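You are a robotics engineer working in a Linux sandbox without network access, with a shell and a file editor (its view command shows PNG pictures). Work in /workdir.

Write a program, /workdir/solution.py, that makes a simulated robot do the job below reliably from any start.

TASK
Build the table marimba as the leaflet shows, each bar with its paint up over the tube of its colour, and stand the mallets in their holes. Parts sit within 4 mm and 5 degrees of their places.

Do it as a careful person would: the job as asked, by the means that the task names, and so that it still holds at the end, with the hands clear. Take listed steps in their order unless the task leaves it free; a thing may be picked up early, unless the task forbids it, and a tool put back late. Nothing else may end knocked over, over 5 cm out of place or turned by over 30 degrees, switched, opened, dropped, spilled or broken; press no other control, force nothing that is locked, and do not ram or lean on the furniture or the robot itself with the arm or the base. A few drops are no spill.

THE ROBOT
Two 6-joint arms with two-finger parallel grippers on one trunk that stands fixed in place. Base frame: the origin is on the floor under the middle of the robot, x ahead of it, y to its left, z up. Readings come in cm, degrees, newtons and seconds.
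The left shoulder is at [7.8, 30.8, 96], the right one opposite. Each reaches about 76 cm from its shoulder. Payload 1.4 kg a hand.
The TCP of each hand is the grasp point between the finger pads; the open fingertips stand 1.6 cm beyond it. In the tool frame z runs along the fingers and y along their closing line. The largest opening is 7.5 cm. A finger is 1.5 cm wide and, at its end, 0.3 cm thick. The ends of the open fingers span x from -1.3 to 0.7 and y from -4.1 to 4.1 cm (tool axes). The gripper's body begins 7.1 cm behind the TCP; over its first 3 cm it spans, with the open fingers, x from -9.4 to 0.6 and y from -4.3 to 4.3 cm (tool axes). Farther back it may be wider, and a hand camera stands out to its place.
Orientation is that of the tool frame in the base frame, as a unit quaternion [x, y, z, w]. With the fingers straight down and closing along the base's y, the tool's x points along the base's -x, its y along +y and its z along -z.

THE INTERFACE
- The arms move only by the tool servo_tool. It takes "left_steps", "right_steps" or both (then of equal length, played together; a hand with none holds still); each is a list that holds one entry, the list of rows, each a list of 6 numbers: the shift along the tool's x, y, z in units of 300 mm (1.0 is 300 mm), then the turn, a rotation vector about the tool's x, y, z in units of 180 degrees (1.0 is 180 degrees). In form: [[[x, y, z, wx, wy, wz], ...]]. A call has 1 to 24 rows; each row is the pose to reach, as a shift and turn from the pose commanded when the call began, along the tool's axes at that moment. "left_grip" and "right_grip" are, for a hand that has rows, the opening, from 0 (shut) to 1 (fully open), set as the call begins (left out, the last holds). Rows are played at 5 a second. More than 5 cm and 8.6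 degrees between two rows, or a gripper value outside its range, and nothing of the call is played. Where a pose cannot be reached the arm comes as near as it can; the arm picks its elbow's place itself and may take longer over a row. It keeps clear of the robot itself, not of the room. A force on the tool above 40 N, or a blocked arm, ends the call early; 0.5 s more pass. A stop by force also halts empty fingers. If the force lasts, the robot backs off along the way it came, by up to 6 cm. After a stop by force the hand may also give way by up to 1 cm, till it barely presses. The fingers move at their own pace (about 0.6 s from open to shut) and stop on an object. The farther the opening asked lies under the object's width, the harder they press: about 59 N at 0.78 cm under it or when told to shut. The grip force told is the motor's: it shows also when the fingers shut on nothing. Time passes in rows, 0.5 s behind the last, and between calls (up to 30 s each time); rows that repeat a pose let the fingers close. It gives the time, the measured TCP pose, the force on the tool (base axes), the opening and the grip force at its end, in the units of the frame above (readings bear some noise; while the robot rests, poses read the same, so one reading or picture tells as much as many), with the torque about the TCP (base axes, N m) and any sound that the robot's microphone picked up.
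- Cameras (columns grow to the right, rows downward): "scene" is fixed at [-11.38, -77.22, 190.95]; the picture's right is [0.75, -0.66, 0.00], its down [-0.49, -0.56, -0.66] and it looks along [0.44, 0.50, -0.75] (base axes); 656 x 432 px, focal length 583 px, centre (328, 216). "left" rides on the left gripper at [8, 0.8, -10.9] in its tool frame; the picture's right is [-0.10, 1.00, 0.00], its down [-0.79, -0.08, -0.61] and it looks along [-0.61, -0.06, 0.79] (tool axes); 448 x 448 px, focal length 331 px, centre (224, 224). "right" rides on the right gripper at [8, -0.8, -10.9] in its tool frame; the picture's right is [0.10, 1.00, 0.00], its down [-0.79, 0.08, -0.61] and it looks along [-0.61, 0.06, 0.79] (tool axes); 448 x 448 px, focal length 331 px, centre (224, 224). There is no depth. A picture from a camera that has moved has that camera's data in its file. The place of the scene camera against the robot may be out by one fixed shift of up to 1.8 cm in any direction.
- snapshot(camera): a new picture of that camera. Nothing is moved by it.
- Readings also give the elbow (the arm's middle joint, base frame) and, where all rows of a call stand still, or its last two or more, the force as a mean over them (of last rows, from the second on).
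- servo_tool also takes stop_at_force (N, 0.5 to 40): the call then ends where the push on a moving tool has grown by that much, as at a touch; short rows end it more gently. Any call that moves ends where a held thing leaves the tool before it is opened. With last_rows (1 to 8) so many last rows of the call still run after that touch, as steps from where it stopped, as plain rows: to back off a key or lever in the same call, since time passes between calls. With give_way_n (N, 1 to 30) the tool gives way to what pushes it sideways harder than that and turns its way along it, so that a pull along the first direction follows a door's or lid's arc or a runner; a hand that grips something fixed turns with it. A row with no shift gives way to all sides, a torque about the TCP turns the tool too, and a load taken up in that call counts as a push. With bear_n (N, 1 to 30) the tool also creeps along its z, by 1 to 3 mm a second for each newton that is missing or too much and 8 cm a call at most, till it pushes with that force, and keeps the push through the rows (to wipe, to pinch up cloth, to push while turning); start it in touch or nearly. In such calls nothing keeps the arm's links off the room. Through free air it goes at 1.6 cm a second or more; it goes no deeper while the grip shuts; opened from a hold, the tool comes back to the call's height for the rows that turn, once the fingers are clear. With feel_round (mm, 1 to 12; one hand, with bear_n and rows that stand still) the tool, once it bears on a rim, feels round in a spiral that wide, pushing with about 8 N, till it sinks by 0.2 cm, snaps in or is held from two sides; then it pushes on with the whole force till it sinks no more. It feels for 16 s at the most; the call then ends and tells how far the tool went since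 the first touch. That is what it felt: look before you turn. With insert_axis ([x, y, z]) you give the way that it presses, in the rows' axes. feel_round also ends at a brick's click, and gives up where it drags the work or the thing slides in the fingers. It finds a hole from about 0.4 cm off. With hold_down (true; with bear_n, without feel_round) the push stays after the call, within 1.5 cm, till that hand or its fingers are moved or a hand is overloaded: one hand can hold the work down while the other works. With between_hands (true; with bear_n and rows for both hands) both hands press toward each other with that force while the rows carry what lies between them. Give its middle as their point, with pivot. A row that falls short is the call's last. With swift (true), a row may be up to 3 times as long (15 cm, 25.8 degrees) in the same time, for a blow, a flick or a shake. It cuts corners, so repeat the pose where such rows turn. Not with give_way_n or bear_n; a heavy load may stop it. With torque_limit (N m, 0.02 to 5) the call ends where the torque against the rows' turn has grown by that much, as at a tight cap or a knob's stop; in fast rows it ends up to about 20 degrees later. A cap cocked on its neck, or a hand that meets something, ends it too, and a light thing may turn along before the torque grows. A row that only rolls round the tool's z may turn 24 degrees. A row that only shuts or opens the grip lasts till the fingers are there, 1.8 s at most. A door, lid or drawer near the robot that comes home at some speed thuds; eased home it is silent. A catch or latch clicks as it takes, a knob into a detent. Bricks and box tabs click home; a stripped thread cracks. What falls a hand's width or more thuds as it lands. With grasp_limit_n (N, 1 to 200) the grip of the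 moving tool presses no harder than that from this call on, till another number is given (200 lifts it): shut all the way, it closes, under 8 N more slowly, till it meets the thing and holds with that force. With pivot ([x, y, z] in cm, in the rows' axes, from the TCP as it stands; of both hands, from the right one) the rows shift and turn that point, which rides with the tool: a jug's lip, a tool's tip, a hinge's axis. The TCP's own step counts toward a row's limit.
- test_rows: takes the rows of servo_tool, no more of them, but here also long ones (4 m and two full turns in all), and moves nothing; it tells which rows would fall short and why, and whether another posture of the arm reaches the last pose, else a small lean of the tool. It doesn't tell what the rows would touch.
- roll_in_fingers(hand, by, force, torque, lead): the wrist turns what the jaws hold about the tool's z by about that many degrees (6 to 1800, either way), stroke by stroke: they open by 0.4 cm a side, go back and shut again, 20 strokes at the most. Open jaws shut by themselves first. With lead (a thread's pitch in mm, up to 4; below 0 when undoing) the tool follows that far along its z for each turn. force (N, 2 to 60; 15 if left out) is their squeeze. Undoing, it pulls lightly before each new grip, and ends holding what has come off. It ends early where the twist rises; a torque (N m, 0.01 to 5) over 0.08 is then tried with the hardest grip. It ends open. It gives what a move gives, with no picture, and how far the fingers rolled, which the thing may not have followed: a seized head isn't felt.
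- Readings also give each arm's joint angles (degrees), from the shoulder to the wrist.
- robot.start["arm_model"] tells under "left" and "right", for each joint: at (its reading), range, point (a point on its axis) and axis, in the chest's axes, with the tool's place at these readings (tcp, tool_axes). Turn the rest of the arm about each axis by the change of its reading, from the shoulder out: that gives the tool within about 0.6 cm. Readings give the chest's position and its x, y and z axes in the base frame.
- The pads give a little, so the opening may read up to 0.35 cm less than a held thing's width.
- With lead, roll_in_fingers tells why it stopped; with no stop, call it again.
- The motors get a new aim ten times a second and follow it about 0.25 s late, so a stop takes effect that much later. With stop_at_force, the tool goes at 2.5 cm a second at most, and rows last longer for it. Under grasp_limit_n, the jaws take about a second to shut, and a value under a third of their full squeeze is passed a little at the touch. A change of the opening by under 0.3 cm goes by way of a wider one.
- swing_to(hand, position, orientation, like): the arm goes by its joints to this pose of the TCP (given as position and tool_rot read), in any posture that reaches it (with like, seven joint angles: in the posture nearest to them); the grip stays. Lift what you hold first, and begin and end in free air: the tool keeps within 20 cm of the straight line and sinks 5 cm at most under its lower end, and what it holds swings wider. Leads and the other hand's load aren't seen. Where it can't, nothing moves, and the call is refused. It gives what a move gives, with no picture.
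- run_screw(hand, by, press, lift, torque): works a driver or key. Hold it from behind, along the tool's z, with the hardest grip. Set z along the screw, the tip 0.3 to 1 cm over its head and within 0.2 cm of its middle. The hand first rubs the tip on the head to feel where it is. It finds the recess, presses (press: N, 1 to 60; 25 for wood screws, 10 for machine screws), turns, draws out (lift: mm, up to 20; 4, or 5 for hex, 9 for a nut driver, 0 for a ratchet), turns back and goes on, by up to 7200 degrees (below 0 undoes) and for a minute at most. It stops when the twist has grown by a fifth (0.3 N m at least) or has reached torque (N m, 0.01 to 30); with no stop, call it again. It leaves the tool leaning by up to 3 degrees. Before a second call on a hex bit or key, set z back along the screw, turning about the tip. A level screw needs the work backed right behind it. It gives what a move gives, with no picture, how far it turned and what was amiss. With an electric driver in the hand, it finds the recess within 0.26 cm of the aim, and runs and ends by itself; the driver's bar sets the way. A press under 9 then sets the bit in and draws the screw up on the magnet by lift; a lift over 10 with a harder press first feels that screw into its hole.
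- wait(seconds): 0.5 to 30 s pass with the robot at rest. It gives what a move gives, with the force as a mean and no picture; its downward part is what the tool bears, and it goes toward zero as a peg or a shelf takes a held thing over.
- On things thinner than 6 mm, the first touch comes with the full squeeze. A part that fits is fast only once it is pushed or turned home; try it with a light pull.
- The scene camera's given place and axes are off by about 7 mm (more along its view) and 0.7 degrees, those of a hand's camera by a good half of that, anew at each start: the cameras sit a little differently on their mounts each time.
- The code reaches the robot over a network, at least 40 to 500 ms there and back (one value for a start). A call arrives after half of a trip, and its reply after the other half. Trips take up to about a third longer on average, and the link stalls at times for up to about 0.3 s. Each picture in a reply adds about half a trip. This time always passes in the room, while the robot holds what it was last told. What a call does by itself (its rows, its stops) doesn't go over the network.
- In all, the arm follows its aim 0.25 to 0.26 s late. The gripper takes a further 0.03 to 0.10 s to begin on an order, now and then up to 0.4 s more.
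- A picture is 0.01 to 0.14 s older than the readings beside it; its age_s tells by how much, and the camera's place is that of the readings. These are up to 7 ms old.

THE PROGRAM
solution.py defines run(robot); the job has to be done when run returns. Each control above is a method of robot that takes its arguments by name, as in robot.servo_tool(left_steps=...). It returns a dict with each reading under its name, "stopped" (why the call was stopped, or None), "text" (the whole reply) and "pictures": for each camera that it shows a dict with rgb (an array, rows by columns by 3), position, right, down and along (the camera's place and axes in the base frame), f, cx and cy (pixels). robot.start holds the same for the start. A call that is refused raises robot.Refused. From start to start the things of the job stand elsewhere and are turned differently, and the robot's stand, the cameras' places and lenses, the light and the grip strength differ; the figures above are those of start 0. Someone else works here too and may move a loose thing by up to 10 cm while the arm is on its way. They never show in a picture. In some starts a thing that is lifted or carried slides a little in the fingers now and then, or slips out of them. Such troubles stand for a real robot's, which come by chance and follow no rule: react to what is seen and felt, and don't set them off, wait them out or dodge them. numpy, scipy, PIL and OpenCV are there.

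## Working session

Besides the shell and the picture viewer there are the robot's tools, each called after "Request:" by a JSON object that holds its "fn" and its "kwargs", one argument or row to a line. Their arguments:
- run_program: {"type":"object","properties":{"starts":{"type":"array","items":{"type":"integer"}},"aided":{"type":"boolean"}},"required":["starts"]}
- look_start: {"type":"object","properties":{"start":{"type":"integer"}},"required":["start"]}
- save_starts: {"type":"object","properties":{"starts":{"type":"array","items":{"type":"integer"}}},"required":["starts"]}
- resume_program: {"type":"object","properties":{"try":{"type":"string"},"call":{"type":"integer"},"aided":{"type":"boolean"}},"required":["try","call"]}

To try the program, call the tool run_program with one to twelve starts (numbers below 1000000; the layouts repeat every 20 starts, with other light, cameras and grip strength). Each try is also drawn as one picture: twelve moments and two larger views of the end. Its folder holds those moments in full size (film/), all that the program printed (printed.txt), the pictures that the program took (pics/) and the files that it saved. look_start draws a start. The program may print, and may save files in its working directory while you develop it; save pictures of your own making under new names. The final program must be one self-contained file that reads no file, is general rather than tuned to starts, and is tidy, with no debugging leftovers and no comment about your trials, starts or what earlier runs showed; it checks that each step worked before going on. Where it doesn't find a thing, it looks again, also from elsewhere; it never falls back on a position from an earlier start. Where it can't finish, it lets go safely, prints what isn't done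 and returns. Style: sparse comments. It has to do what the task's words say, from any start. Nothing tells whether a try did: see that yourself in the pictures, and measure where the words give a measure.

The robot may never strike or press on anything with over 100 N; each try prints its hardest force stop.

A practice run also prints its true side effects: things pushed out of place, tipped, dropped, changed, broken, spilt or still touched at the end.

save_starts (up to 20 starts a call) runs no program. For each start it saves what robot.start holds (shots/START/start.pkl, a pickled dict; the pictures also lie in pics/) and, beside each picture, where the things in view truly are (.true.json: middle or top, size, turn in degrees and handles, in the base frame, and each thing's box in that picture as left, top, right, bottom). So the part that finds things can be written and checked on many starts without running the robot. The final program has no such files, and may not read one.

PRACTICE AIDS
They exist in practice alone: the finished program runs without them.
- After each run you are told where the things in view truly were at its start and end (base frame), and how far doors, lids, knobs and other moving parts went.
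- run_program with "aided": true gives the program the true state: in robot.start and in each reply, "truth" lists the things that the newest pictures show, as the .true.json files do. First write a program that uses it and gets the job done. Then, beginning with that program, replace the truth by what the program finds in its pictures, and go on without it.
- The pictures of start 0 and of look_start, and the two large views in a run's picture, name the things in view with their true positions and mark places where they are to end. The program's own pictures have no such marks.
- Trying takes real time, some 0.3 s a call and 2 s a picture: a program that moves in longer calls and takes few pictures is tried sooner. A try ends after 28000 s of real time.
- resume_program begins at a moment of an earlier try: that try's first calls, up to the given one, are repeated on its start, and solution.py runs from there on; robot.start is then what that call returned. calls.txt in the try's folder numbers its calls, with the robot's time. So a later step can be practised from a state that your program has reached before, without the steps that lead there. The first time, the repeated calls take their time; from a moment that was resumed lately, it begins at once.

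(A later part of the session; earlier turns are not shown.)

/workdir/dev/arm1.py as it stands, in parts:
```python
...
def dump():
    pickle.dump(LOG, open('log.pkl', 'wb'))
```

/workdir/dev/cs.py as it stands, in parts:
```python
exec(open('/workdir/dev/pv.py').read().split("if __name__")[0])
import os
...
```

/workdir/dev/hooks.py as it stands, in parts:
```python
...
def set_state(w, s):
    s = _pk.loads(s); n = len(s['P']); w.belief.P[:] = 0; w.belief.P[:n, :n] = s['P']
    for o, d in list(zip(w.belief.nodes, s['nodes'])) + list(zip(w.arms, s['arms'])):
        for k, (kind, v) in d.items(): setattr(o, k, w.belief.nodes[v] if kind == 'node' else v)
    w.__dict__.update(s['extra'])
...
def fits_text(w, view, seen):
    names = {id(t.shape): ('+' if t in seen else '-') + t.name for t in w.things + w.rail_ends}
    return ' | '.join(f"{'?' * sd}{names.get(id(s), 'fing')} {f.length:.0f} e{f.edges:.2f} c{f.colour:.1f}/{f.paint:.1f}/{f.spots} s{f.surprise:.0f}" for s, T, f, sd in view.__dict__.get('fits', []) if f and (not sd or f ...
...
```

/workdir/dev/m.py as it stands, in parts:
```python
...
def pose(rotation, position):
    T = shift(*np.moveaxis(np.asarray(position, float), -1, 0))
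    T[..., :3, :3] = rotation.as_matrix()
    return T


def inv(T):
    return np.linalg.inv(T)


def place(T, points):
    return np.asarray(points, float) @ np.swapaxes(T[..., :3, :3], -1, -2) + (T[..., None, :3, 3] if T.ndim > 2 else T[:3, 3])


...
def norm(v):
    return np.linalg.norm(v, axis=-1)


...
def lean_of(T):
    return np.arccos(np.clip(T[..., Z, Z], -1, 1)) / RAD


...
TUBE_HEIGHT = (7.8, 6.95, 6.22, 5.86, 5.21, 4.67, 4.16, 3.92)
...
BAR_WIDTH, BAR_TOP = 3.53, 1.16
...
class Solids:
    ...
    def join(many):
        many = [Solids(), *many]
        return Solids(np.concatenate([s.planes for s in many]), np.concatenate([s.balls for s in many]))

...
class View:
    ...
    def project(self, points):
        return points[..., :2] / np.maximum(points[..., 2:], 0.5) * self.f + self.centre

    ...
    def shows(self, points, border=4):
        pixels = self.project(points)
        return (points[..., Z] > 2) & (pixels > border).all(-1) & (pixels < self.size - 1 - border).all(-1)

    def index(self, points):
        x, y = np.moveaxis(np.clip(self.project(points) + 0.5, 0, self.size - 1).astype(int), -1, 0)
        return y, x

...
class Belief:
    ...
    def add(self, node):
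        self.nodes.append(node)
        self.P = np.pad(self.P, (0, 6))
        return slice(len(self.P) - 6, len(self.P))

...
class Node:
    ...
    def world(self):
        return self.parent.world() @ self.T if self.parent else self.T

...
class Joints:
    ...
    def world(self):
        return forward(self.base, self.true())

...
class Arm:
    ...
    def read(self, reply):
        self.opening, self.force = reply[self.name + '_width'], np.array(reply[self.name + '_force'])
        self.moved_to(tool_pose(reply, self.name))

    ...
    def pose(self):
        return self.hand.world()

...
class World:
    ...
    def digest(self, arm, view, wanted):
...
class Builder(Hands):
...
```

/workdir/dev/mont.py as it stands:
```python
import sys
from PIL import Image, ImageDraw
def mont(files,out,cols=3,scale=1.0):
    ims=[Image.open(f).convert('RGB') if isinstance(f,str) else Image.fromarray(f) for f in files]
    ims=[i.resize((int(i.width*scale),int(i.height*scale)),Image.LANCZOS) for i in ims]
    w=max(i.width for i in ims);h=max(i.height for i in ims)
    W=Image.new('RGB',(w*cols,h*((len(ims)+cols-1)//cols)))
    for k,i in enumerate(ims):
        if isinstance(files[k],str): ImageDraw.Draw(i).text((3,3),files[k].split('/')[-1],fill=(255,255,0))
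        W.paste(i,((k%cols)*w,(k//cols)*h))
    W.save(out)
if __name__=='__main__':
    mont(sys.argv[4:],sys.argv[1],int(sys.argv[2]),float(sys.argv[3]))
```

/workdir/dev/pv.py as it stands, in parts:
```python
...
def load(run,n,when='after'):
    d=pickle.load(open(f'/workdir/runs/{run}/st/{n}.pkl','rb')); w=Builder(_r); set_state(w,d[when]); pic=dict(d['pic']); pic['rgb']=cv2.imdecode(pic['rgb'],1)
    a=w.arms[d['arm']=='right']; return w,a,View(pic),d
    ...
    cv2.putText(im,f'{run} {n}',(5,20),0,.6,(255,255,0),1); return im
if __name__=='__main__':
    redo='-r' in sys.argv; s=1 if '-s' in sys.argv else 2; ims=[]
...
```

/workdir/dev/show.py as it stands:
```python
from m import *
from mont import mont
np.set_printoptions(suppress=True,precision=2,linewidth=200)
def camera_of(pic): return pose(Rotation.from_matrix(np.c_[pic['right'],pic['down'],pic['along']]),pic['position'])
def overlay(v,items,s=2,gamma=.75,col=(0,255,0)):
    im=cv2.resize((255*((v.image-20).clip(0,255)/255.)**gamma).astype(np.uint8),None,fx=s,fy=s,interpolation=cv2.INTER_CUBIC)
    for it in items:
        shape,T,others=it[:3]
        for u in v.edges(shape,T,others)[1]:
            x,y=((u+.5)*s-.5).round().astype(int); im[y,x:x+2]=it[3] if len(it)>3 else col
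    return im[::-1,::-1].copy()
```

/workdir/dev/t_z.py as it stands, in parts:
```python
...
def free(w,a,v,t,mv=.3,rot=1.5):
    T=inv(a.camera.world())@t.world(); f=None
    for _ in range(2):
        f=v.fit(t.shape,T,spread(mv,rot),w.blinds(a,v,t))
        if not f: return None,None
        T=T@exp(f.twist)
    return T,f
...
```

```bash
cd /workdir/dev; cat > fs0.py <<'E'
exec(open('/workdir/dev/pv.py').read().split("if __name__")[0])
import os
w=Builder(_r); cases=[]
def key(t): return t.name.split()[0]+('-rimmed' if t.kind=='tube' else '-tipped') if ' ' in t.name else t.name
for run in sorted(glob.glob('/workdir/runs/023_*')):
    N=len(os.listdir(run+'/st')); dup=set()
    for n in range(N):
        d=pickle.load(open(f'{run}/st/{n}.pkl','rb'))
        if len(d['wanted'])!=1: continue
        set_state(w,d['before']); t=w.things[d['wanted'][0]]
        if not t.fallen or t.found or t.kind not in('tube','bar'): continue
        tr=[x for x in d['truth'] or [] if key(t) in x['name']]
        a=w.arms[d['arm']=='right']; sig=(t.name,tuple((a.pose()[:3,3]/3).round()),tr and tuple(np.round(tr[0]['centre'])).__str__())
        if sig.__str__() in dup: continue
        dup.add(sig.__str__())
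        cases.append(dict(run=run.split('/')[-1],n=n,i=d['wanted'][0],tr=tr[0] if tr else None,many=len(d['truth'] or [])))
pickle.dump(cases,open('/workdir/tmp/cases.pkl','wb')); print(len(cases),sum(c['tr'] is not None for c in cases),max(c['many'] for c in cases)); print([c for c in cases if c['tr']][0])
E
python fs0.py; cat > fs1.py <<'E'
"""fs1.py [all]: single-picture search on the logged cases"""
exec(open('/workdir/dev/pv.py').read().split("if __name__")[0])
cases=pickle.load(open('/workdir/tmp/cases.pkl','rb'))
def middle(t): return place(t.world(),[0,0,(TUBE_HEIGHT[t.number] if t.kind=='tube' else BAR_TOP)/2])
def one(c):
    w,a,v,d=load(c['run'],c['n'],'before'); t=w.things[c['i']]; t0=time.time()
    seen=w.digest(a,v,[t]); ok=t in seen
    T=None
    r=dict(c,name=t.name,ok=ok,dt=time.time()-t0,txt=' | '.join(x for x in fits_text(w,v,seen).split(' | ') if t.name in x))
    if c['tr']:
        p=place(inv(a.camera.world()),c['tr']['centre']); r.update(dist=norm(p),px=v.project(p),free=bool(v.shows(p) and v.free[v.index(p)]))
        if ok: r.update(err=norm(middle(t)-c['tr']['centre']),dtilt=lean_of(t.world())-c['tr']['tilt'])
    elif ok: r.update(at=middle(t))
    return r
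if __name__=='__main__':
    from multiprocessing import Pool
    R=Pool(2).map(one,[c for c in cases if c['tr'] or 'all' in sys.argv]); pickle.dump(R,open('/workdir/tmp/res.pkl','wb'))
    V=[r for r in R if r['tr'] and r['free']]
    good=[r for r in V if r['ok'] and r['err']<1.2 and abs(r['dtilt'])<15]; bad=[r for r in R if r['ok'] and not any(r is g for g in good)]
    print('visible',len(V),'good',len(good),'wrong',len(bad),'missed',sum(not r['ok'] for r in V),'time',np.mean([r['dt'] for r in R]))
    if '-v' in sys.argv:
        for r in R:
            if (r['ok'] or r['tr'] and r['free']) and not any(r is g for g in good): print(r['run'][9:],r['n'],r['name'],r['tr'] and r['tr']['tilt'],'d%.0f'%r.get('dist',0),'ERR %.1f %.0f'%(r['err'],r['dtilt']) if 'err' in r else r.get('at',''),r['txt'].replace(r['name'],'').replace('?','')[:110])
E
time python fs1.py -v
```

```text
548 448 16
{'run': '023_start11', 'n': 18, 'i': 1, 'tr': {'name': 'red-rimmed bamboo tube', 'centre': [46.4, 41.1, 76.2], 'size': [3.9, 3.9, 7.9], 'yaw': -30.0, 'tilt': 88, 'foot_top_z': [73.4, 78.9]}, 'many': 16}
visible 167 good 52 wrong 19 missed 105 time 0.7953549075339522
11 81 orange tube 0 d32  - 45 e0.97 c-0.7/-1.0/14 s0 | - 23 e0.99 c0.7/0.9/8 s0 | - 40 e0.82 c-1.0/-1.0/9 s0
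11 82 orange tube 0 d33  - 28 e1.00 c-1.0/-1.0/8 s0 | - 17 e0.99 c0.5/0.5/5 s1
11 134 purple tube 56 d37  - 19 e0.59 c0.4/0.0/4 s2 | - 26 e0.61 c0.3/-0.5/6 s0
11 190 teal tube 43 d20  - 45 e0.94 c-1.0/-1.0/15 s0 | - 50 e0.95 c-1.0/-1.0/16 s0 | - 53 e0.97 c-1.0/-1.0/17 s0 | - 64 e0.95 c-1.0/-1.
11 194 teal tube 43 d32  - 54 e0.86 c-1.0/-1.0/16 s0 | - 56 e0.89 c-1.0/-1.0/16 s0 | - 56 e0.96 c-0.9/-1.0/17 s0 | - 43 e0.96 c-1.0/-1.
11 195 teal tube 43 d24  - 44 e0.87 c-1.0/-1.0/12 s0 | - 57 e0.95 c-0.9/-1.0/18 s0 | - 64 e0.98 c-0.9/-1.0/18 s0 | - 31 e0.93 c0.1/0.2/
11 196 teal tube 43 d33  - 38 e0.94 c0.7/0.0/11 s6 | - 40 e0.57 c0.8/0.0/9 s0 | - 8 e0.60 c-1.0/-0.5/2 s1
11 206 teal tube 43 d33  - 45 e0.98 c-0.9/-1.0/15 s0 | - 38 e0.73 c-0.1/-0.0/16 s2 | - 36 e0.73 c0.3/0.4/17 s6 | - 21 e0.51 c0.6/0.6/6 
11 283 blue tube 80 d32  - 51 e0.68 c-1.0/-1.0/13 s0 | - 24 e0.75 c-1.0/-1.0/7 s0 | - 59 e0.93 c-0.9/-1.0/17 s0 | - 58 e0.93 c-1.0/-1.0
11 284 blue tube 80 d41  - 14 e0.93 c-1.0/-1.0/3 s0 | - 51 e0.85 c-0.9/-1.0/16 s0 | - 52 e0.93 c-0.9/-1.0/16 s0 | - 54 e0.91 c-1.0/-1.0
11 285 blue tube 80 d38  - 56 e0.79 c-1.0/-1.0/16 s0 | - 45 e0.90 c-1.0/-1.0/16 s0 | - 10 e0.76 c-1.0/-1.0/3 s0 | - 13 e0.63 c-1.0/-1.0
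12 15 orange tube 0 d24  - 54 e0.52 c0.3/0.2/20 s1 | - 54 e0.50 c0.4/0.3/22 s0
12 32 green tube 180 d36  - 62 e0.94 c-0.8/-1.0/17 s0
12 33 green tube 180 d49  - 59 e0.99 c-0.9/-1.0/17 s0
12 34 green tube 180 d37  - 45 e1.00 c-0.9/-1.0/18 s0
12 42 green tube 180 d37  
12 48 green tube 180 d59  
12 51 green tube 180 d46  
12 52 green tube 180 d45  - 38 e0.98 c-0.8/-1.0/12 s0
12 53 green tube 180 d33  - 44 e0.93 c-0.9/-1.0/10 s0
12 60 green tube 180 d44  
12 64 green tube 180 d54  
12 65 green tube 180 d36  - 63 e0.96 c-1.0/-1.0/16 s0
12 104 yellow tube 86 d37  - 75 e0.52 c-0.0/0.7/17 s1
12 106 yellow tube 86 d37  - 62 e0.91 c-0.0/-0.1/15 s0
12 107 yellow tube 86 d41  - 62 e0.52 c0.4/0.8/23 s0
12 108 yellow tube 86 d30  - 28 e0.55 c-0.3/-0.5/11 s0
12 110 yellow tube 86 d53  - 22 e0.61 c-1.0/-1.0/5 s3 | - 55 e0.54 c0.2/0.6/20 s4 | - 54 e0.56 c0.0/0.3/20 s0
12 113 yellow tube 86 d39  
12 116 yellow tube 86 d35  - 79 e0.56 c0.5/1.0/25 s5 | - 67 e0.63 c0.5/1.0/20 s0
12 126 yellow tube 86 d47  - 34 e0.51 c-1.0/-1.0/11 s4
12 172 red tube 75 d23  - 76 e0.87 c-0.9/-1.0/19 s0 | - 18 e0.54 c-0.3/0.5/3 s0 | - 16 e0.68 c-0.5/0.0/4 s1
12 229 teal tube 73 d23  - 49 e0.96 c-1.0/-1.0/15 s0 | - 60 e0.92 c-1.0/-1.0/17 s0 | - 71 e0.57 c-0.9/-1.0/14 s0 | - 60 e0.62 c0.2/0.1/
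12 230 teal tube 73 d30  - 32 e1.00 c-1.0/-1.0/14 s0 | - 42 e0.98 c-1.0/-1.0/16 s0 | - 65 e0.65 c-1.0/-1.0/12 s0
12 231 teal tube 73 d33  - 57 e0.85 c-1.0/-1.0/16 s0 | - 59 e0.95 c-0.9/-1.0/16 s0 | - 62 e0.70 c-0.9/-1.0/17 s0 | - 46 e0.58 c-0.0/0.0
12 232 teal tube 73 d29  - 24 e0.83 c-1.0/-1.0/6 s0 | - 76 e0.57 c-0.9/-1.0/16 s0 | - 31 e0.60 c0.3/1.0/16 s7 | - 32 e0.59 c0.2/0.9/8 s
12 243 blue tube 61 d26  - 57 e0.86 c-0.9/-1.0/17 s0 | - 44 e0.52 c0.6/1.0/15 s1
12 351 teal tube 83 d59  - 52 e0.93 c-1.0/-1.0/16 s0 | - 55 e0.94 c-0.9/-1.0/16 s0 | - 51 e0.97 c-1.0/-1.0/16 s0 | - 38 e0.95 c-1.0/-1.
12 352 teal tube 83 d52  - 52 e0.52 c-1.0/-1.0/10 s0 | - 66 e0.76 c-1.0/-1.0/9 s0 | - 57 e0.88 c-1.0/-1.0/17 s0 | - 44 e0.83 c-0.9/-1.0
12 356 teal tube 83 d56  
12 365 teal tube 83 d49  - 22 e0.60 c-0.6/-1.0/5 s0
12 366 teal tube 83 d57  - 26 e0.88 c-1.0/-1.0/9 s0 | - 65 e0.88 c-1.0/-1.0/18 s0 | - 25 e0.70 c-1.0/-1.0/7 s0
12 371 teal tube 83 d59  - 73 e0.67 c-1.0/-1.0/16 s0 | - 41 e0.78 c-0.9/-1.0/10 s0
12 376 teal tube 83 d49  - 57 e0.72 c-1.0/-1.0/16 s0 | - 65 e0.87 c-0.9/-1.0/17 s0 | - 83 e0.71 c-1.0/-1.0/18 s0 | - 23 e0.79 c-1.0/-1.
12 381 teal tube 83 d53  - 61 e0.58 c-1.0/-1.0/14 s0 | - 75 e0.67 c-1.0/-1.0/16 s0 | - 41 e0.88 c-1.0/-1.0/6 s0 | - 69 e0.71 c-0.9/-1.0
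12 383 teal tube 83 d48  - 48 e0.94 c-1.0/-1.0/15 s0 | - 57 e0.94 c-1.0/-1.0/17 s0 | - 73 e0.83 c-1.0/-1.0/18 s0 | - 83 e0.58 c-0.9/-1.
12 384 teal tube 83 d52  - 31 e0.90 c-1.0/-1.0/14 s0 | - 39 e0.95 c-1.0/-1.0/16 s0 | - 61 e0.87 c-1.0/-1.0/16 s0 | - 59 e0.64 c-0.9/-1.
12 385 teal tube 83 d57  - 14 e0.76 c-0.5/-1.0/4 s0 | - 67 e0.87 c-1.0/-1.0/17 s0 | - 51 e0.90 c-1.0/-1.0/13 s0 | - 46 e0.85 c-1.0/-1.0
14 18 red tube 73 d22  
14 58 green tube 0 d53 ERR 2.4 0 + 54 e0.89 c0.8/0.8/20 s0 | + 30 e0.92 c-1.0/-1.0/10 s0 | + 57 e0.96 c0.6/0.6/22 s0 | + 57 e0.94 c0.6/0.6/22 s
14 112 orange tube 54 d24  - 76 e0.61 c-0.8/-1.0/18 s0 | - 74 e0.87 c-0.8/-1.0/19 s0 | - 21 e0.50 c-0.1/-0.1/7 s1 | - 33 e0.52 c0.6/0.6/6
14 119 orange tube 54 d34  - 24 e0.86 c-0.8/-1.0/9 s0 | - 38 e0.61 c0.1/0.1/17 s6 | - 31 e0.55 c0.6/0.7/12 s1 | - 31 e0.55 c0.4/0.5/13 s0
14 190 teal tube 83 d40  - 49 e0.93 c-1.0/-1.0/14 s0 | - 53 e0.94 c-0.9/-1.0/16 s0 | - 62 e0.96 c-1.0/-1.0/16 s0 | - 73 e0.59 c-1.0/-1.
14 191 teal tube 83 d48  - 33 e0.92 c-1.0/-1.0/14 s0 | - 35 e0.97 c-1.0/-1.0/14 s0 | - 36 e0.95 c-1.0/-1.0/13 s0 | - 72 e0.64 c-1.0/-1.
14 192 teal tube 83 d46  - 56 e0.89 c-1.0/-1.0/16 s0 | - 58 e0.88 c-0.9/-1.0/16 s0 | - 57 e0.98 c-1.0/-1.0/17 s0 | - 60 e0.70 c-1.0/-1.
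14 193 teal tube 83 d46  - 36 e0.91 c-1.0/-1.0/11 s0 | - 62 e0.97 c-1.0/-1.0/17 s0 | - 79 e0.65 c-1.0/-1.0/18 s0 | - 80 e0.65 c-1.0/-1.
14 204 teal tube 83 d57  - 59 e0.68 c-1.0/-1.0/16 s0 | - 32 e0.68 c-1.0/-1.0/8 s0
14 206 teal tube 83 d48  - 32 e0.93 c-1.0/-1.0/11 s0 | - 30 e0.97 c-0.8/-1.0/9 s0 | - 69 e0.68 c-1.0/-1.0/17 s0
14 210 teal tube 83 d51  - 42 e0.96 c-1.0/-1.0/14 s0 | - 54 e0.97 c-0.9/-1.0/16 s0
14 211 teal tube 83 d42  - 78 e0.69 c-1.0/-1.0/16 s0 | - 23 e0.70 c-1.0/-1.0/6 s0
14 214 teal tube 83 d72  
14 216 teal tube 83 d43  - 55 e0.77 c-1.0/-1.0/16 s0 | - 60 e0.86 c-1.0/-1.0/17 s0 | - 68 e0.94 c-1.0/-1.0/16 s0 | - 63 e0.52 c-1.0/-1.
14 224 teal tube 83 d48  - 33 e0.98 c-1.0/-1.0/14 s0 | - 36 e0.98 c-1.0/-1.0/14 s0 | - 38 e0.99 c-1.0/-1.0/13 s0 | - 71 e0.67 c-1.0/-1.
14 249 teal tube 83 d42  - 56 e0.77 c-1.0/-1.0/16 s0 | - 61 e0.84 c-0.9/-1.0/17 s0 | - 70 e0.93 c-1.0/-1.0/16 s0 | - 12 e0.78 c-1.0/-1.
14 274 blue tube 3 d15  - 67 e0.67 c-1.0/-1.0/16 s0 | - 41 e0.71 c-0.9/-1.0/9 s0
14 275 blue tube 3 d15  
14 280 blue tube 13 d14  - 37 e0.94 c-1.0/-1.0/11 s0 | - 13 e0.67 c1.0/0.0/5 s3
14 281 blue tube 7 d15  
14 282 blue tube 11 d15  - 24 e0.95 c-1.0/-1.0/9 s0
14 283 blue tube 3 d15  - 33 e0.77 c-1.0/-1.0/8 s0
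14 290 blue tube 18 d15  
14 291 blue tube 18 d15  
14 292 blue tube 0 d15  
14 293 blue tube 4 d15  - 19 e0.72 c-0.6/-1.0/5 s0
14 294 blue tube 18 d14  - 77 e0.69 c-1.0/-1.0/16 s0 | - 22 e0.78 c-1.0/-1.0/3 s0
14 295 blue tube 16 d15  - 66 e0.70 c-0.9/-1.0/17 s0 | - 62 e0.89 c-0.9/-1.0/16 s0 | - 18 e0.58 c-0.5/-0.5/4 s0
14 301 blue tube 13 d14  
14 302 blue tube 5 d15  - 15 e0.55 c-1.0/-1.0/8 s2
14 303 blue tube 6 d15  - 31 e0.85 c-0.9/-1.0/11 s0
14 304 blue tube 28 d14  - 63 e0.59 c-1.0/-1.0/15 s0 | - 76 e0.68 c-0.9/-1.0/16 s0 | - 77 e0.69 c-0.9/-1.0/16 s0 | - 73 e0.80 c-1.0/-1.
14 305 blue tube 9 d15  
15 21 red tube 85 d41 ERR 1.7 -0 + 87 e0.98 c0.3/0.7/22 s0
15 44 orange tube 90 d28  - 85 e0.95 c-0.9/-1.0/19 s0
15 45 orange tube 90 d34 ERR 1.5 0 + 59 e0.99 c-0.9/-1.0/19 s0 | + 84 e0.90 c0.3/0.5/19 s0 | + 11 e0.93 c-1.0/0.0/2 s2
15 52 orange tube 74 d21  - 22 e0.56 c-0.5/-0.5/6 s0 | - 65 e0.95 c-0.9/-1.0/17 s0 | - 36 e0.62 c0.2/0.3/18 s0 | - 16 e0.83 c0.9/1.0/6 s
15 53 orange tube 74 d32  - 60 e0.95 c-0.8/-1.0/20 s0 | - 13 e0.67 c0.9/0.9/4 s1 | - 13 e0.81 c1.0/1.0/5 s1
15 54 orange tube 74 d36 ERR 1.3 -3 + 73 e0.96 c-1.0/-1.0/17 s0 | + 65 e0.83 c0.4/0.3/16 s2 | + 71 e0.86 c0.5/0.2/15 s4 | + 73 e0.90 c0.3/0.2/15 s
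15 78 green tube 85 d36  
15 79 green tube 85 d44  
15 80 green tube 85 d40  - 19 e0.56 c-1.0/-1.0/9 s0
15 87 green tube 85 d49  - 45 e0.82 c-1.0/-1.0/13 s0
15 88 green tube 85 d36  
15 94 green tube 85 d69  - 50 e0.92 c-1.0/-1.0/16 s0 | - 34 e0.97 c-0.8/-1.0/12 s0
15 97 green tube 85 d41  
15 106 green tube 85 d39 ERR 2.2 2 + 83 e0.92 c0.1/0.5/22 s5
15 107 green tube 85 d58  - 9 e0.91 c-0.6/-0.5/3 s0 | - 11 e0.92 c-1.0/-0.5/3 s0 | - 28 e0.53 c-0.9/-0.9/11 s0 | - 48 e0.60 c0.2/0.6/16 
15 110 green tube 85 d48  
15 111 green tube 85 d26  
15 146 yellow tube 86 d27 ERR 2.4 -31 + 58 e0.75 c0.9/0.5/9 s0
15 187 blue tube 80 d25 ERR 1.8 3 + 94 e0.73 c-0.1/-0.1/24 s3 | + 77 e0.90 c0.5/0.8/14 s9 | + 77 e0.88 c0.4/0.3/15 s4 | + 78 e0.86 c0.4/0.3/15 s
15 222 teal tube 104 d45  - 54 e0.95 c-1.0/-1.0/16 s0 | - 47 e0.69 c-1.0/-1.0/16 s0 | - 63 e0.51 c-0.1/0.9/14 s2
17 212 blue bar 9 d27 ERR 1.3 0 + 170 e0.86 c1.0/1.0/16 s1 | + 145 e0.71 c0.0/0.0/8 s1 | + 87 e0.69 c0.5/0.0/8 s9 | + 170 e0.86 c1.0/1.0/16 s4
18 42 green tube 85 d41  - 8 e1.00 c0.9/0.0/2 s0
18 51 green tube 85 d36  - 20 e0.54 c0.4/0.0/5 s1 | - 43 e0.96 c0.6/0.0/10 s5 | - 43 e0.94 c0.5/0.0/9 s8 | - 54 e0.94 c0.4/-0.5/11 s1 |
18 62 green tube 85 d49  - 15 e0.54 c-1.0/-1.0/5 s2 | - 51 e0.80 c-0.4/-0.5/17 s3 | - 33 e0.53 c0.6/-0.5/10 s1
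20 138 yellow bar 0 d26 ERR 0.9 0 + 216 e0.83 c1.0/1.0/14 s1 | + 216 e0.80 c1.0/1.0/14 s0 | + 185 e0.72 c0.3/0.0/6 s0 | + 185 e0.75 c0.3/0.0/6 s
20 160 red bar 138 d22  - 131 e0.72 c-0.1/-1.0/7 s7 | - 86 e0.68 c-0.7/-1.0/10 s3 | - 22 e0.69 c1.0/0.0/3 s4 | - 19 e0.54 c-1.0/-1.0/4
20 162 red bar 138 d31  - 128 e0.52 c-0.7/-1.0/16 s2 | - 122 e0.51 c-0.9/-1.0/15 s3 | - 13 e0.70 c0.0/0.0/0 s1
20 163 red bar 138 d40 ERR 38.1 39 + 59 e0.62 c-0.3/-1.0/6 s0 | + 31 e0.64 c-0.9/-1.0/4 s1 | + 72 e0.89 c0.0/0.0/1 s7 | + 65 e0.76 c0.7/0.0/4 s1 
20 167 red bar 138 d26  - 179 e0.55 c-0.7/-1.0/16 s11 | - 133 e0.89 c0.1/-1.0/10 s6 | - 31 e0.74 c0.0/0.0/3 s1 | - 27 e0.68 c-0.1/-1.0
20 174 red bar 138 d51 ERR 50.1 41 + 10 e0.77 c-0.5/-0.5/1 s0 | + 71 e0.87 c0.9/0.0/4 s1 | + 126 e0.76 c0.8/0.0/6 s1 | + 92 e0.88 c0.8/0.0/6 s3 |
20 178 red bar 138 d51 ERR 56.9 -31 + 158 e0.67 c0.4/0.0/8 s1 | + 95 e0.59 c0.9/0.0/6 s1 | + 115 e0.57 c0.8/0.0/6 s1 | + 154 e0.65 c0.7/0.0/8 s10 
20 179 red bar 138 d48 ERR 53.6 17 + 122 e0.78 c0.9/0.0/8 s4 | + 135 e0.77 c0.8/0.0/8 s5 | + 145 e0.79 c0.9/0.0/8 s5 | + 126 e0.60 c0.0/-1.0/15 s
20 181 red bar 138 d26  - 66 e0.68 c-0.7/-1.0/9 s4
20 186 red bar 138 d66 ERR 61.4 37 + 45 e0.52 c-1.0/-1.0/4 s1 | + 168 e0.90 c0.2/0.0/8 s2 | + 148 e0.71 c0.2/0.0/7 s0 | + 163 e0.67 c-0.1/-1.0/16
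20 211 blue bar 0 d29 ERR 1.4 0 + 149 e0.86 c1.0/1.0/10 s0 | + 149 e0.88 c0.8/1.0/11 s0 | + 86 e0.95 c1.0/0.0/6 s2 | + 80 e0.83 c1.0/0.0/4 s2 
20 227 orange bar 180 d25 ERR 5.2 -14 + 18 e0.55 c0.0/0.0/0 s0 | + 145 e0.61 c1.0/0.0/5 s3 | + 93 e0.94 c1.0/0.0/5 s1 | + 141 e0.70 c0.2/-1.0/10 s1 
20 240 green bar 0 d33 ERR 1.3 0 + 84 e0.84 c1.0/1.0/9 s0 | + 82 e0.91 c1.0/1.0/9 s0 | + 70 e0.50 c1.0/0.0/4 s0
8 47 green tube 0 d57  - 51 e0.94 c-1.0/-1.0/16 s0
8 59 green tube 0 d35  - 57 e0.62 c0.4/0.4/11 s0
8 65 green tube 0 d34 ERR 1.0 0 + 44 e0.76 c0.4/0.2/11 s0 | + 29 e1.00 c-0.8/-1.0/10 s0 | + 9 e0.50 c-1.0/-1.0/3 s0 | + 57 e0.94 c0.4/0.0/14 s
8 111 yellow tube 84 d26  - 19 e0.61 c0.6/0.6/5 s0 | - 80 e0.79 c-1.0/-1.0/17 s0 | - 79 e0.93 c-0.8/-1.0/19 s0 | - 75 e0.61 c-0.5/-0.5/2
8 143 teal tube 65 d35 ERR 1.4 3 + 49 e0.88 c-1.0/-1.0/10 s0 | + 68 e0.77 c0.7/0.3/16 s3 | + 76 e0.51 c0.5/0.3/16 s3
9 33 green tube 99 d25  - 67 e0.60 c-1.0/-1.0/16 s0 | - 40 e0.68 c-0.5/-0.6/12 s2 | - 12 e0.68 c-0.7/0.0/2 s3 | - 16 e0.65 c-0.2/0.4/4
real	3m20.771s
user	6m28.786s
sys	0m3.813s
```

```bash
cd /workdir/dev; wc -l src/*.py hooks.py; ls; ls ../runs | tail -30
```

```text
  134 src/a_geo.py
  236 src/b_shapes.py
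  161 src/c_view.py
  115 src/d_belief.py
  102 src/e_arm.py
  178 src/f_world.py
  219 src/g_motion.py
  296 src/h_hands.py
  294 src/i_job.py
  107 hooks.py
 1842 total
an7.py
an9.py
arm1.py
ba.py
bak
base0.py
base1.py
build.py
cal.py
cs.py
cs2.py
dr.py
e1.py
e2.py
e3.py
e_.py
ed.py
f1.txt
f2.txt
fake.py
fit0.py
fs0.py
fs1.py
grid.py
hooks.py
kin.py
lay.py
lg.sh
m.py
mod0.py
mont.py
mv.py
off.py
par.json
pv.py
q0.py
q1.py
q2.py
q3.py
q4.py
q5.py
q6.py
r1.py
r2.py
r3.py
r4.py
r5.py
r6.py
res.sh
show.py
sm.py
src
t1.py
t2.py
t3.py
t4.py
t5.py
t6.py
t7.py
t_c.py
t_fing.py
t_fing2.py
t_geo.py
t_p.py
t_q.py
t_s.py
t_w.py
t_z.py
v1.py
vis0.py
x1.py
x2.py
x3.py
x4.py
x5.py
x6.py
x_dr.py
x_drop.py
x_m1.py
x_now.py
x_res.py
x_slip.py
zoom.py
015_start5
015_start8
016_start0
016_start8
017_start8
018_start0
019_start0
020_start0
020_start13
020_start14
020_start9
021_start1
021_start10
021_start2
021_start3
021_start4
021_start5
021_start6
021_start7
022_start6
023_start11
023_start12
023_start14
023_start15
023_start17
023_start18
023_start19
023_start20
023_start8
023_start9
```

```bash
cd /workdir/dev; cat src/g_motion.py
```

```text
# ---------------------------------------------------------------- moving

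class Trouble(Exception):
    """A step did not work as planned."""


class Lost(Trouble):
    """A thing cannot be found."""


class Blocked(Trouble):
    """There is no free way to a pose."""


def eased(count):
    t = np.arange(1, count + 1) / count
    return (t + t * t * (3 - 2 * t)) / 2


def gap_between(A, B):
    d = log(inv(A) @ B)
    return norm(d[..., :3]), norm(d[..., 3:])


def mileage(poses):
    shifts, turns = gap_between(poses[:-1], poses[1:])
    return np.r_[0, np.cumsum(np.maximum(shifts, turns / 2))]


class Rig(World):
    def play(self, moves, grips=None):
        """Plays commanded poses, {arm: stack}. Returns False if the robot stopped short."""
        length = max(map(len, moves.values()))
        ways = {arm: np.concatenate([[arm.command], way] + [way[-1:]] * (length - len(way))) for arm, way in moves.items()}
        splits = np.ceil(np.max([np.array(gap_between(w[:-1], w[1:])) / [[4.6], [8]] for w in ways.values()], (0, 1)) + 1e-6)
        ways = {arm: np.concatenate([between(a, b, np.arange(1, n + 1) / n) for a, b, n in zip(w, w[1:], splits)])
                for arm, w in ways.items()}
        for rows in np.array_split(np.arange(int(splits.sum())), np.ceil(splits.sum() / 24)):
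            call = {arm.name + '_steps': [(log(inv(arm.command) @ way[rows]) / np.repeat([30, 180], 3)).tolist()]
                    for arm, way in ways.items()}
            call.update({arm.name + '_grip': float(np.clip(w / FULL_OPENING, 0, 1)) for arm, w in (grips or {}).items()})
            reply = self.robot.servo_tool(**call)
            short = bool(reply['stopped']) or 'as far as' in reply['text'] or 'now the measured' in reply['text']
            for arm in self.arms:
                arm.read(reply)
                if arm in ways:
                    arm.command, arm.gain = (tool_pose(reply, arm.name), 0.8) if short else (ways[arm][rows[-1]], arm.gain)
            if short:
                return False
        return True

    def follow(self, paths, grips=None, push=(0, 0, 0)):
        """Follows paths of true joint angles, {arm: stack}, pushing with a force."""
        if not self.play({arm: arm.commands(path, push) for arm, path in paths.items()}, grips):
            raise Trouble('an arm was stopped on its way')
        for arm, path in paths.items():
            if not np.any(push) and not (arm.held and len(paths) > 1):
                arm.trim(path[-1])

    def glide(self, goals, pace=1.5, push=(0, 0, 0)):
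        """Moves hands along straight lines, through one goal or a list of them."""
        goals = {arm: np.concatenate([[arm.pose()], np.reshape(g, (-1, 4, 4))]) for arm, g in goals.items()}
        counts = np.max([np.array(gap_between(g[:-1], g[1:])) / [[pace], [3 * pace]] for g in goals.values()], (0, 1))
        paths = {}
        for arm, g in goals.items():
            paths[arm], room = arm.solve(np.concatenate([between(a, b, eased(int(n) + 2)) for a, b, n in zip(g, g[1:], counts)]))
            if room.min() < min(0, arm.solve(g[0])[1] - 0.5):
                raise Trouble(f'the {arm.name} arm cannot reach that far')
        self.follow(paths, push=push)

    def grip(self, grips):
        self.play({arm: np.array([arm.command] * 3) for arm in grips}, grips)

    def obstacles(self, but=()):
        things = [t for t in self.known(but) if not any(t is arm.held for arm in self.arms)]
        return Solids.join([t.shape.fences.moved(t.world()) for t in things])

    def clearance(self, arm, poses, obstacles, opening=None, load=None, ground=1):
        """The gap between the arm, with its load, and all else, at each hand pose."""
        centres, radii = arm.balls(poses, opening)
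        if load:
            points = load.shape.outline(np.array([99.0, 0, 0]))[0][::5]
            centres = np.concatenate([centres, place(poses @ load.T, points)], 1)
            radii = np.r_[radii, np.zeros(len(points))]
        return np.minimum(obstacles.distance(centres, radii), ground * ((centres[..., Z] - radii).min(1) - self.table.T[Z, 3]))

    def apart(self, arm, poses, other_pose=None):
        """The gap to the other arm."""
        other = self.arms[arm is self.arms[0]]
        mine, theirs = arm.balls(poses), other.balls((other.pose() if other_pose is None else other_pose).reshape(-1, 4, 4))
        a, b = np.nonzero(mine[1])[0], np.nonzero(theirs[1])[0]
        return (norm(mine[0][:, a, None] - theirs[0][:, None, b]) - mine[1][a, None] - theirs[1][b]).min((1, 2))

    def raised(self, arm, T, height):
        """The pose lifted to a height, and drawn in toward the shoulder as far as the reach demands."""
        inward = unit((arm.base - T)[:3, 3] * [1, 1, 0])
        poses = shift(*(np.outer([0, 1, 2, 4, 6, 9, -3, -6], inward) + [0, 0, max(height - T[Z, 3], 0)]).T) @ T
        ok = arm.solve(poses)[1] > 1
        return poses[ok.argmax()] if ok.any() else T

    def ways(self, arm, start, goal):
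        """Paths of joint angles over ever higher tops."""
        def straight(a, b):
            return arm.solve(between(a, b, np.linspace(0, 1, 2 + int(gap_between(a, b)[0]))))[0]

        for height in [0, *np.arange(min(start[Z, 3], goal[Z, 3]) + 2.5, 106, 2.5)]:
            up, down = straight(start, self.raised(arm, start, height)), straight(self.raised(arm, goal, height), goal)
            yield np.r_[up, np.linspace(up[-1], down[0], int(abs(down[0] - up[-1]) @ [1, 1, 0.7, 0.4, 0.3, 0.2]) + 2), down]

    def lack(self, arm, path, obstacles, opening):
        """The room that the arm lacks at each point of a path. Near the ends it may be as close to things as it is there."""
        poses = arm.at(path)
        way, (x, _, z) = mileage(poses), poses[:, :3, 3].T
        gaps, room = self.clearance(arm, poses, obstacles, opening, arm.held), arm.solve(poses)[1]
        wanted = np.minimum(gaps[0] + 0.3 * np.maximum(way - 3, 0), gaps[-1] + 0.3 * np.maximum(way[-1] - way - 3, 0)).clip(None, 2.2)
        lacks = (wanted - gaps, 2 - self.apart(arm, poses), min(room[0], room[-1], 1) - 0.5 - room,
                 x - max(x[0], x[-1], self.frame.T[X, 3]) - 3, min(x[0], x[-1], 25) - x, z - 114)
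        return np.max(lacks, 0).clip(0)

    def route(self, arm, goal, opening=None):
        """A path of joint angles to the goal that keeps clear of everything, or None. The best plain path is bent till it does."""
        judge = partial(self.lack, arm, obstacles=self.obstacles(), opening=max(arm.opening, opening or 0))
        best, lack = None, np.array([np.inf])
        for path in self.ways(arm, arm.pose(), goal):
            best, lack = min((best, lack), (path, judge(path)), key=lambda p: (p[1] ** 2).sum())
            if lack.max() < 0.15:
                break
        t = np.linspace(0, 1, len(best))
        for _ in range(250):
            if lack.max() < 0.15:
                break
            worst, width = np.clip(RANDOM.choice(t, p=lack / lack.sum()), 0.03, 0.97), RANDOM.uniform(0.15, 0.7)
            bump = np.interp(t, [max(worst - width, 0), worst, min(worst + width, 1)], [0, 1, 0])
            path = best + np.outer(bump, RANDOM.normal(size=6) * [3, 4, 6, 6, 5, 8] * RANDOM.uniform(0.3, 1.3))
            best, lack = min((best, lack), (path, judge(path)), key=lambda p: (p[1] ** 2).sum())
        if lack.max() < 0.9:
            way = mileage(arm.at(best))
            slow = np.minimum(np.minimum(way, way[-1] - way) / 5 + 0.4, 1)
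            time = np.r_[0, np.cumsum(np.diff(way) / slow[1:])] + 1e-9 * np.arange(len(way))
            rows = int(time[-1] / 3.2) + 1
            return np.array([np.interp(np.arange(1, rows + 1) / rows * time[-1], time, q) for q in best.T]).T

    def travel(self, arm, goal, opening=None):
        path = self.route(arm, goal, opening) if arm.solve(goal)[1] > 0 else None
        if path is None:
            raise Blocked(f'no free way for the {arm.name} arm')
        self.follow({arm: path}, None if opening is None else {arm: opening})

    def park(self, arm):
        goal = shift(30, 42 * arm.side, 100) @ reaching(15 * arm.side, 0)
        if gap_between(arm.pose(), goal)[0] > 5:
            self.travel(arm, goal)

    def take_turn(self, arm):
        self.park(self.arms[arm is self.arms[0]])

    def look_from(self, arm, T, wanted):
        self.take_turn(arm)
        with suppress(Blocked):
            self.travel(arm, T, 0)
            return self.look(arm, wanted)
        return []

    def view_from(self, arm, x, y, z, tilt, wanted):
        heading = np.arctan2(y - arm.base[Y, 3], x - arm.base[X, 3]) / RAD * 0.6
        poses = shift(x, y, z) @ reaching(heading, np.arange(tilt, 60))
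        return self.look_from(arm, poses[(arm.solve(poses)[1] > 4).argmax()], wanted)

    def peek(self, point, distance, wanted, swing=0.0):
        """Looks at a point from a distance, with the arm that can do so best."""
        heading, tilt = grid(np.arange(-60, 61, 15), np.arange(-30, 41, 10))
        obstacles, best = self.obstacles(), (0, None, None)
        for arm in self.arms:
            to_point = point - arm.base[:3, 3]
            attitudes = reaching(np.arctan2(to_point[Y], to_point[X]) / RAD + heading, tilt)
            poses = shift(*point) @ attitudes @ shift(*-place(arm.mount, [0, -0.2 * distance, distance]))
            scores = np.minimum(arm.solve(poses)[1] / 10, 1) * (self.clearance(arm, poses, obstacles, 0, ground=0.5) > 2)
            scores *= 1 - abs(heading - swing) / 200 - abs(tilt + 10) / 150 - norm(arm.pose()[:3, 3] - point) / 400
            if scores.max() > best[0]:
                best = scores.max(), arm, poses[scores.argmax()]
        return self.look_from(*best[1:], wanted) if best[1] else []

    def confirm(self, thing):
        """Looks at a fallen thing from two more sides, as one picture tells its height and slant badly."""
        middle = place(thing.world(), thing.shape.solids.balls[0, :3])
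        return sum(thing in self.peek(middle, 23, [], swing) and thing.match > 0.55 for swing in (50, -50)) > 0

    def search(self, thing):
        """Looks for the thing: round where it was last, then all over the table."""
        near = [partial(self.peek, thing.world()[:3, 3], distance, [thing], swing) for distance, swing in ((26, 0), (34, 40), (34, -40))]
        far = [partial(self.view_from, *view, [thing]) for view in sum(self.viewpoints(), [])]
        for look in near * bool(thing.parent) + far:
            if thing in look() and (not thing.fallen or self.confirm(thing)):
                return
            thing.found, thing.fallen = False, thing is not self.frame
        raise Lost(f'the {thing.name} is nowhere to be seen')

    def missing(self):
        return [t for t in self.things if not t.found]

    def viewpoints(self):
        """Arms and hand places (x, y, z, tilt) that together show the table, the most telling ones first."""
        x0, y0 = self.frame.T[:2, 3] if self.frame.found else (62, 3)
        rounds = (((-10, 14, 97, 10), (-24, 10, 95, -5), (-26, 36, 97, -5), (-10, 35, 94, 5)),
                  ((-31, 20, 94, -12), (-30, 46, 94, -12), (-18, 50, 96, 0), (-18, 25, 97, 0), (-4, 28, 95, 20), (-18, 0, 99, 0)),
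                  ((-12, 48, 100, 15), (-33, 33, 101, -15), (-32, 4, 98, -15), (-8, 5, 100, 25), (-22, 56, 102, 0)))
        return [[(arm, x0 + x, y0 + y * arm.side, z, tilt) for arm in self.arms[::-1] for x, y, z, tilt in views] for views in rounds]

    def survey(self):
        for arm in self.arms:
            self.digest(arm, View(self.robot.start['pictures'][arm.name]), [])
        self.view_from(self.arms[1], 47, -9, 100, 5, [self.frame])
        first, *later = self.viewpoints()
        for view in first:
            self.view_from(*view, self.missing())
        for view in later[0][::-1] + later[1]:
            if self.missing():
                self.view_from(*view, self.missing())
```

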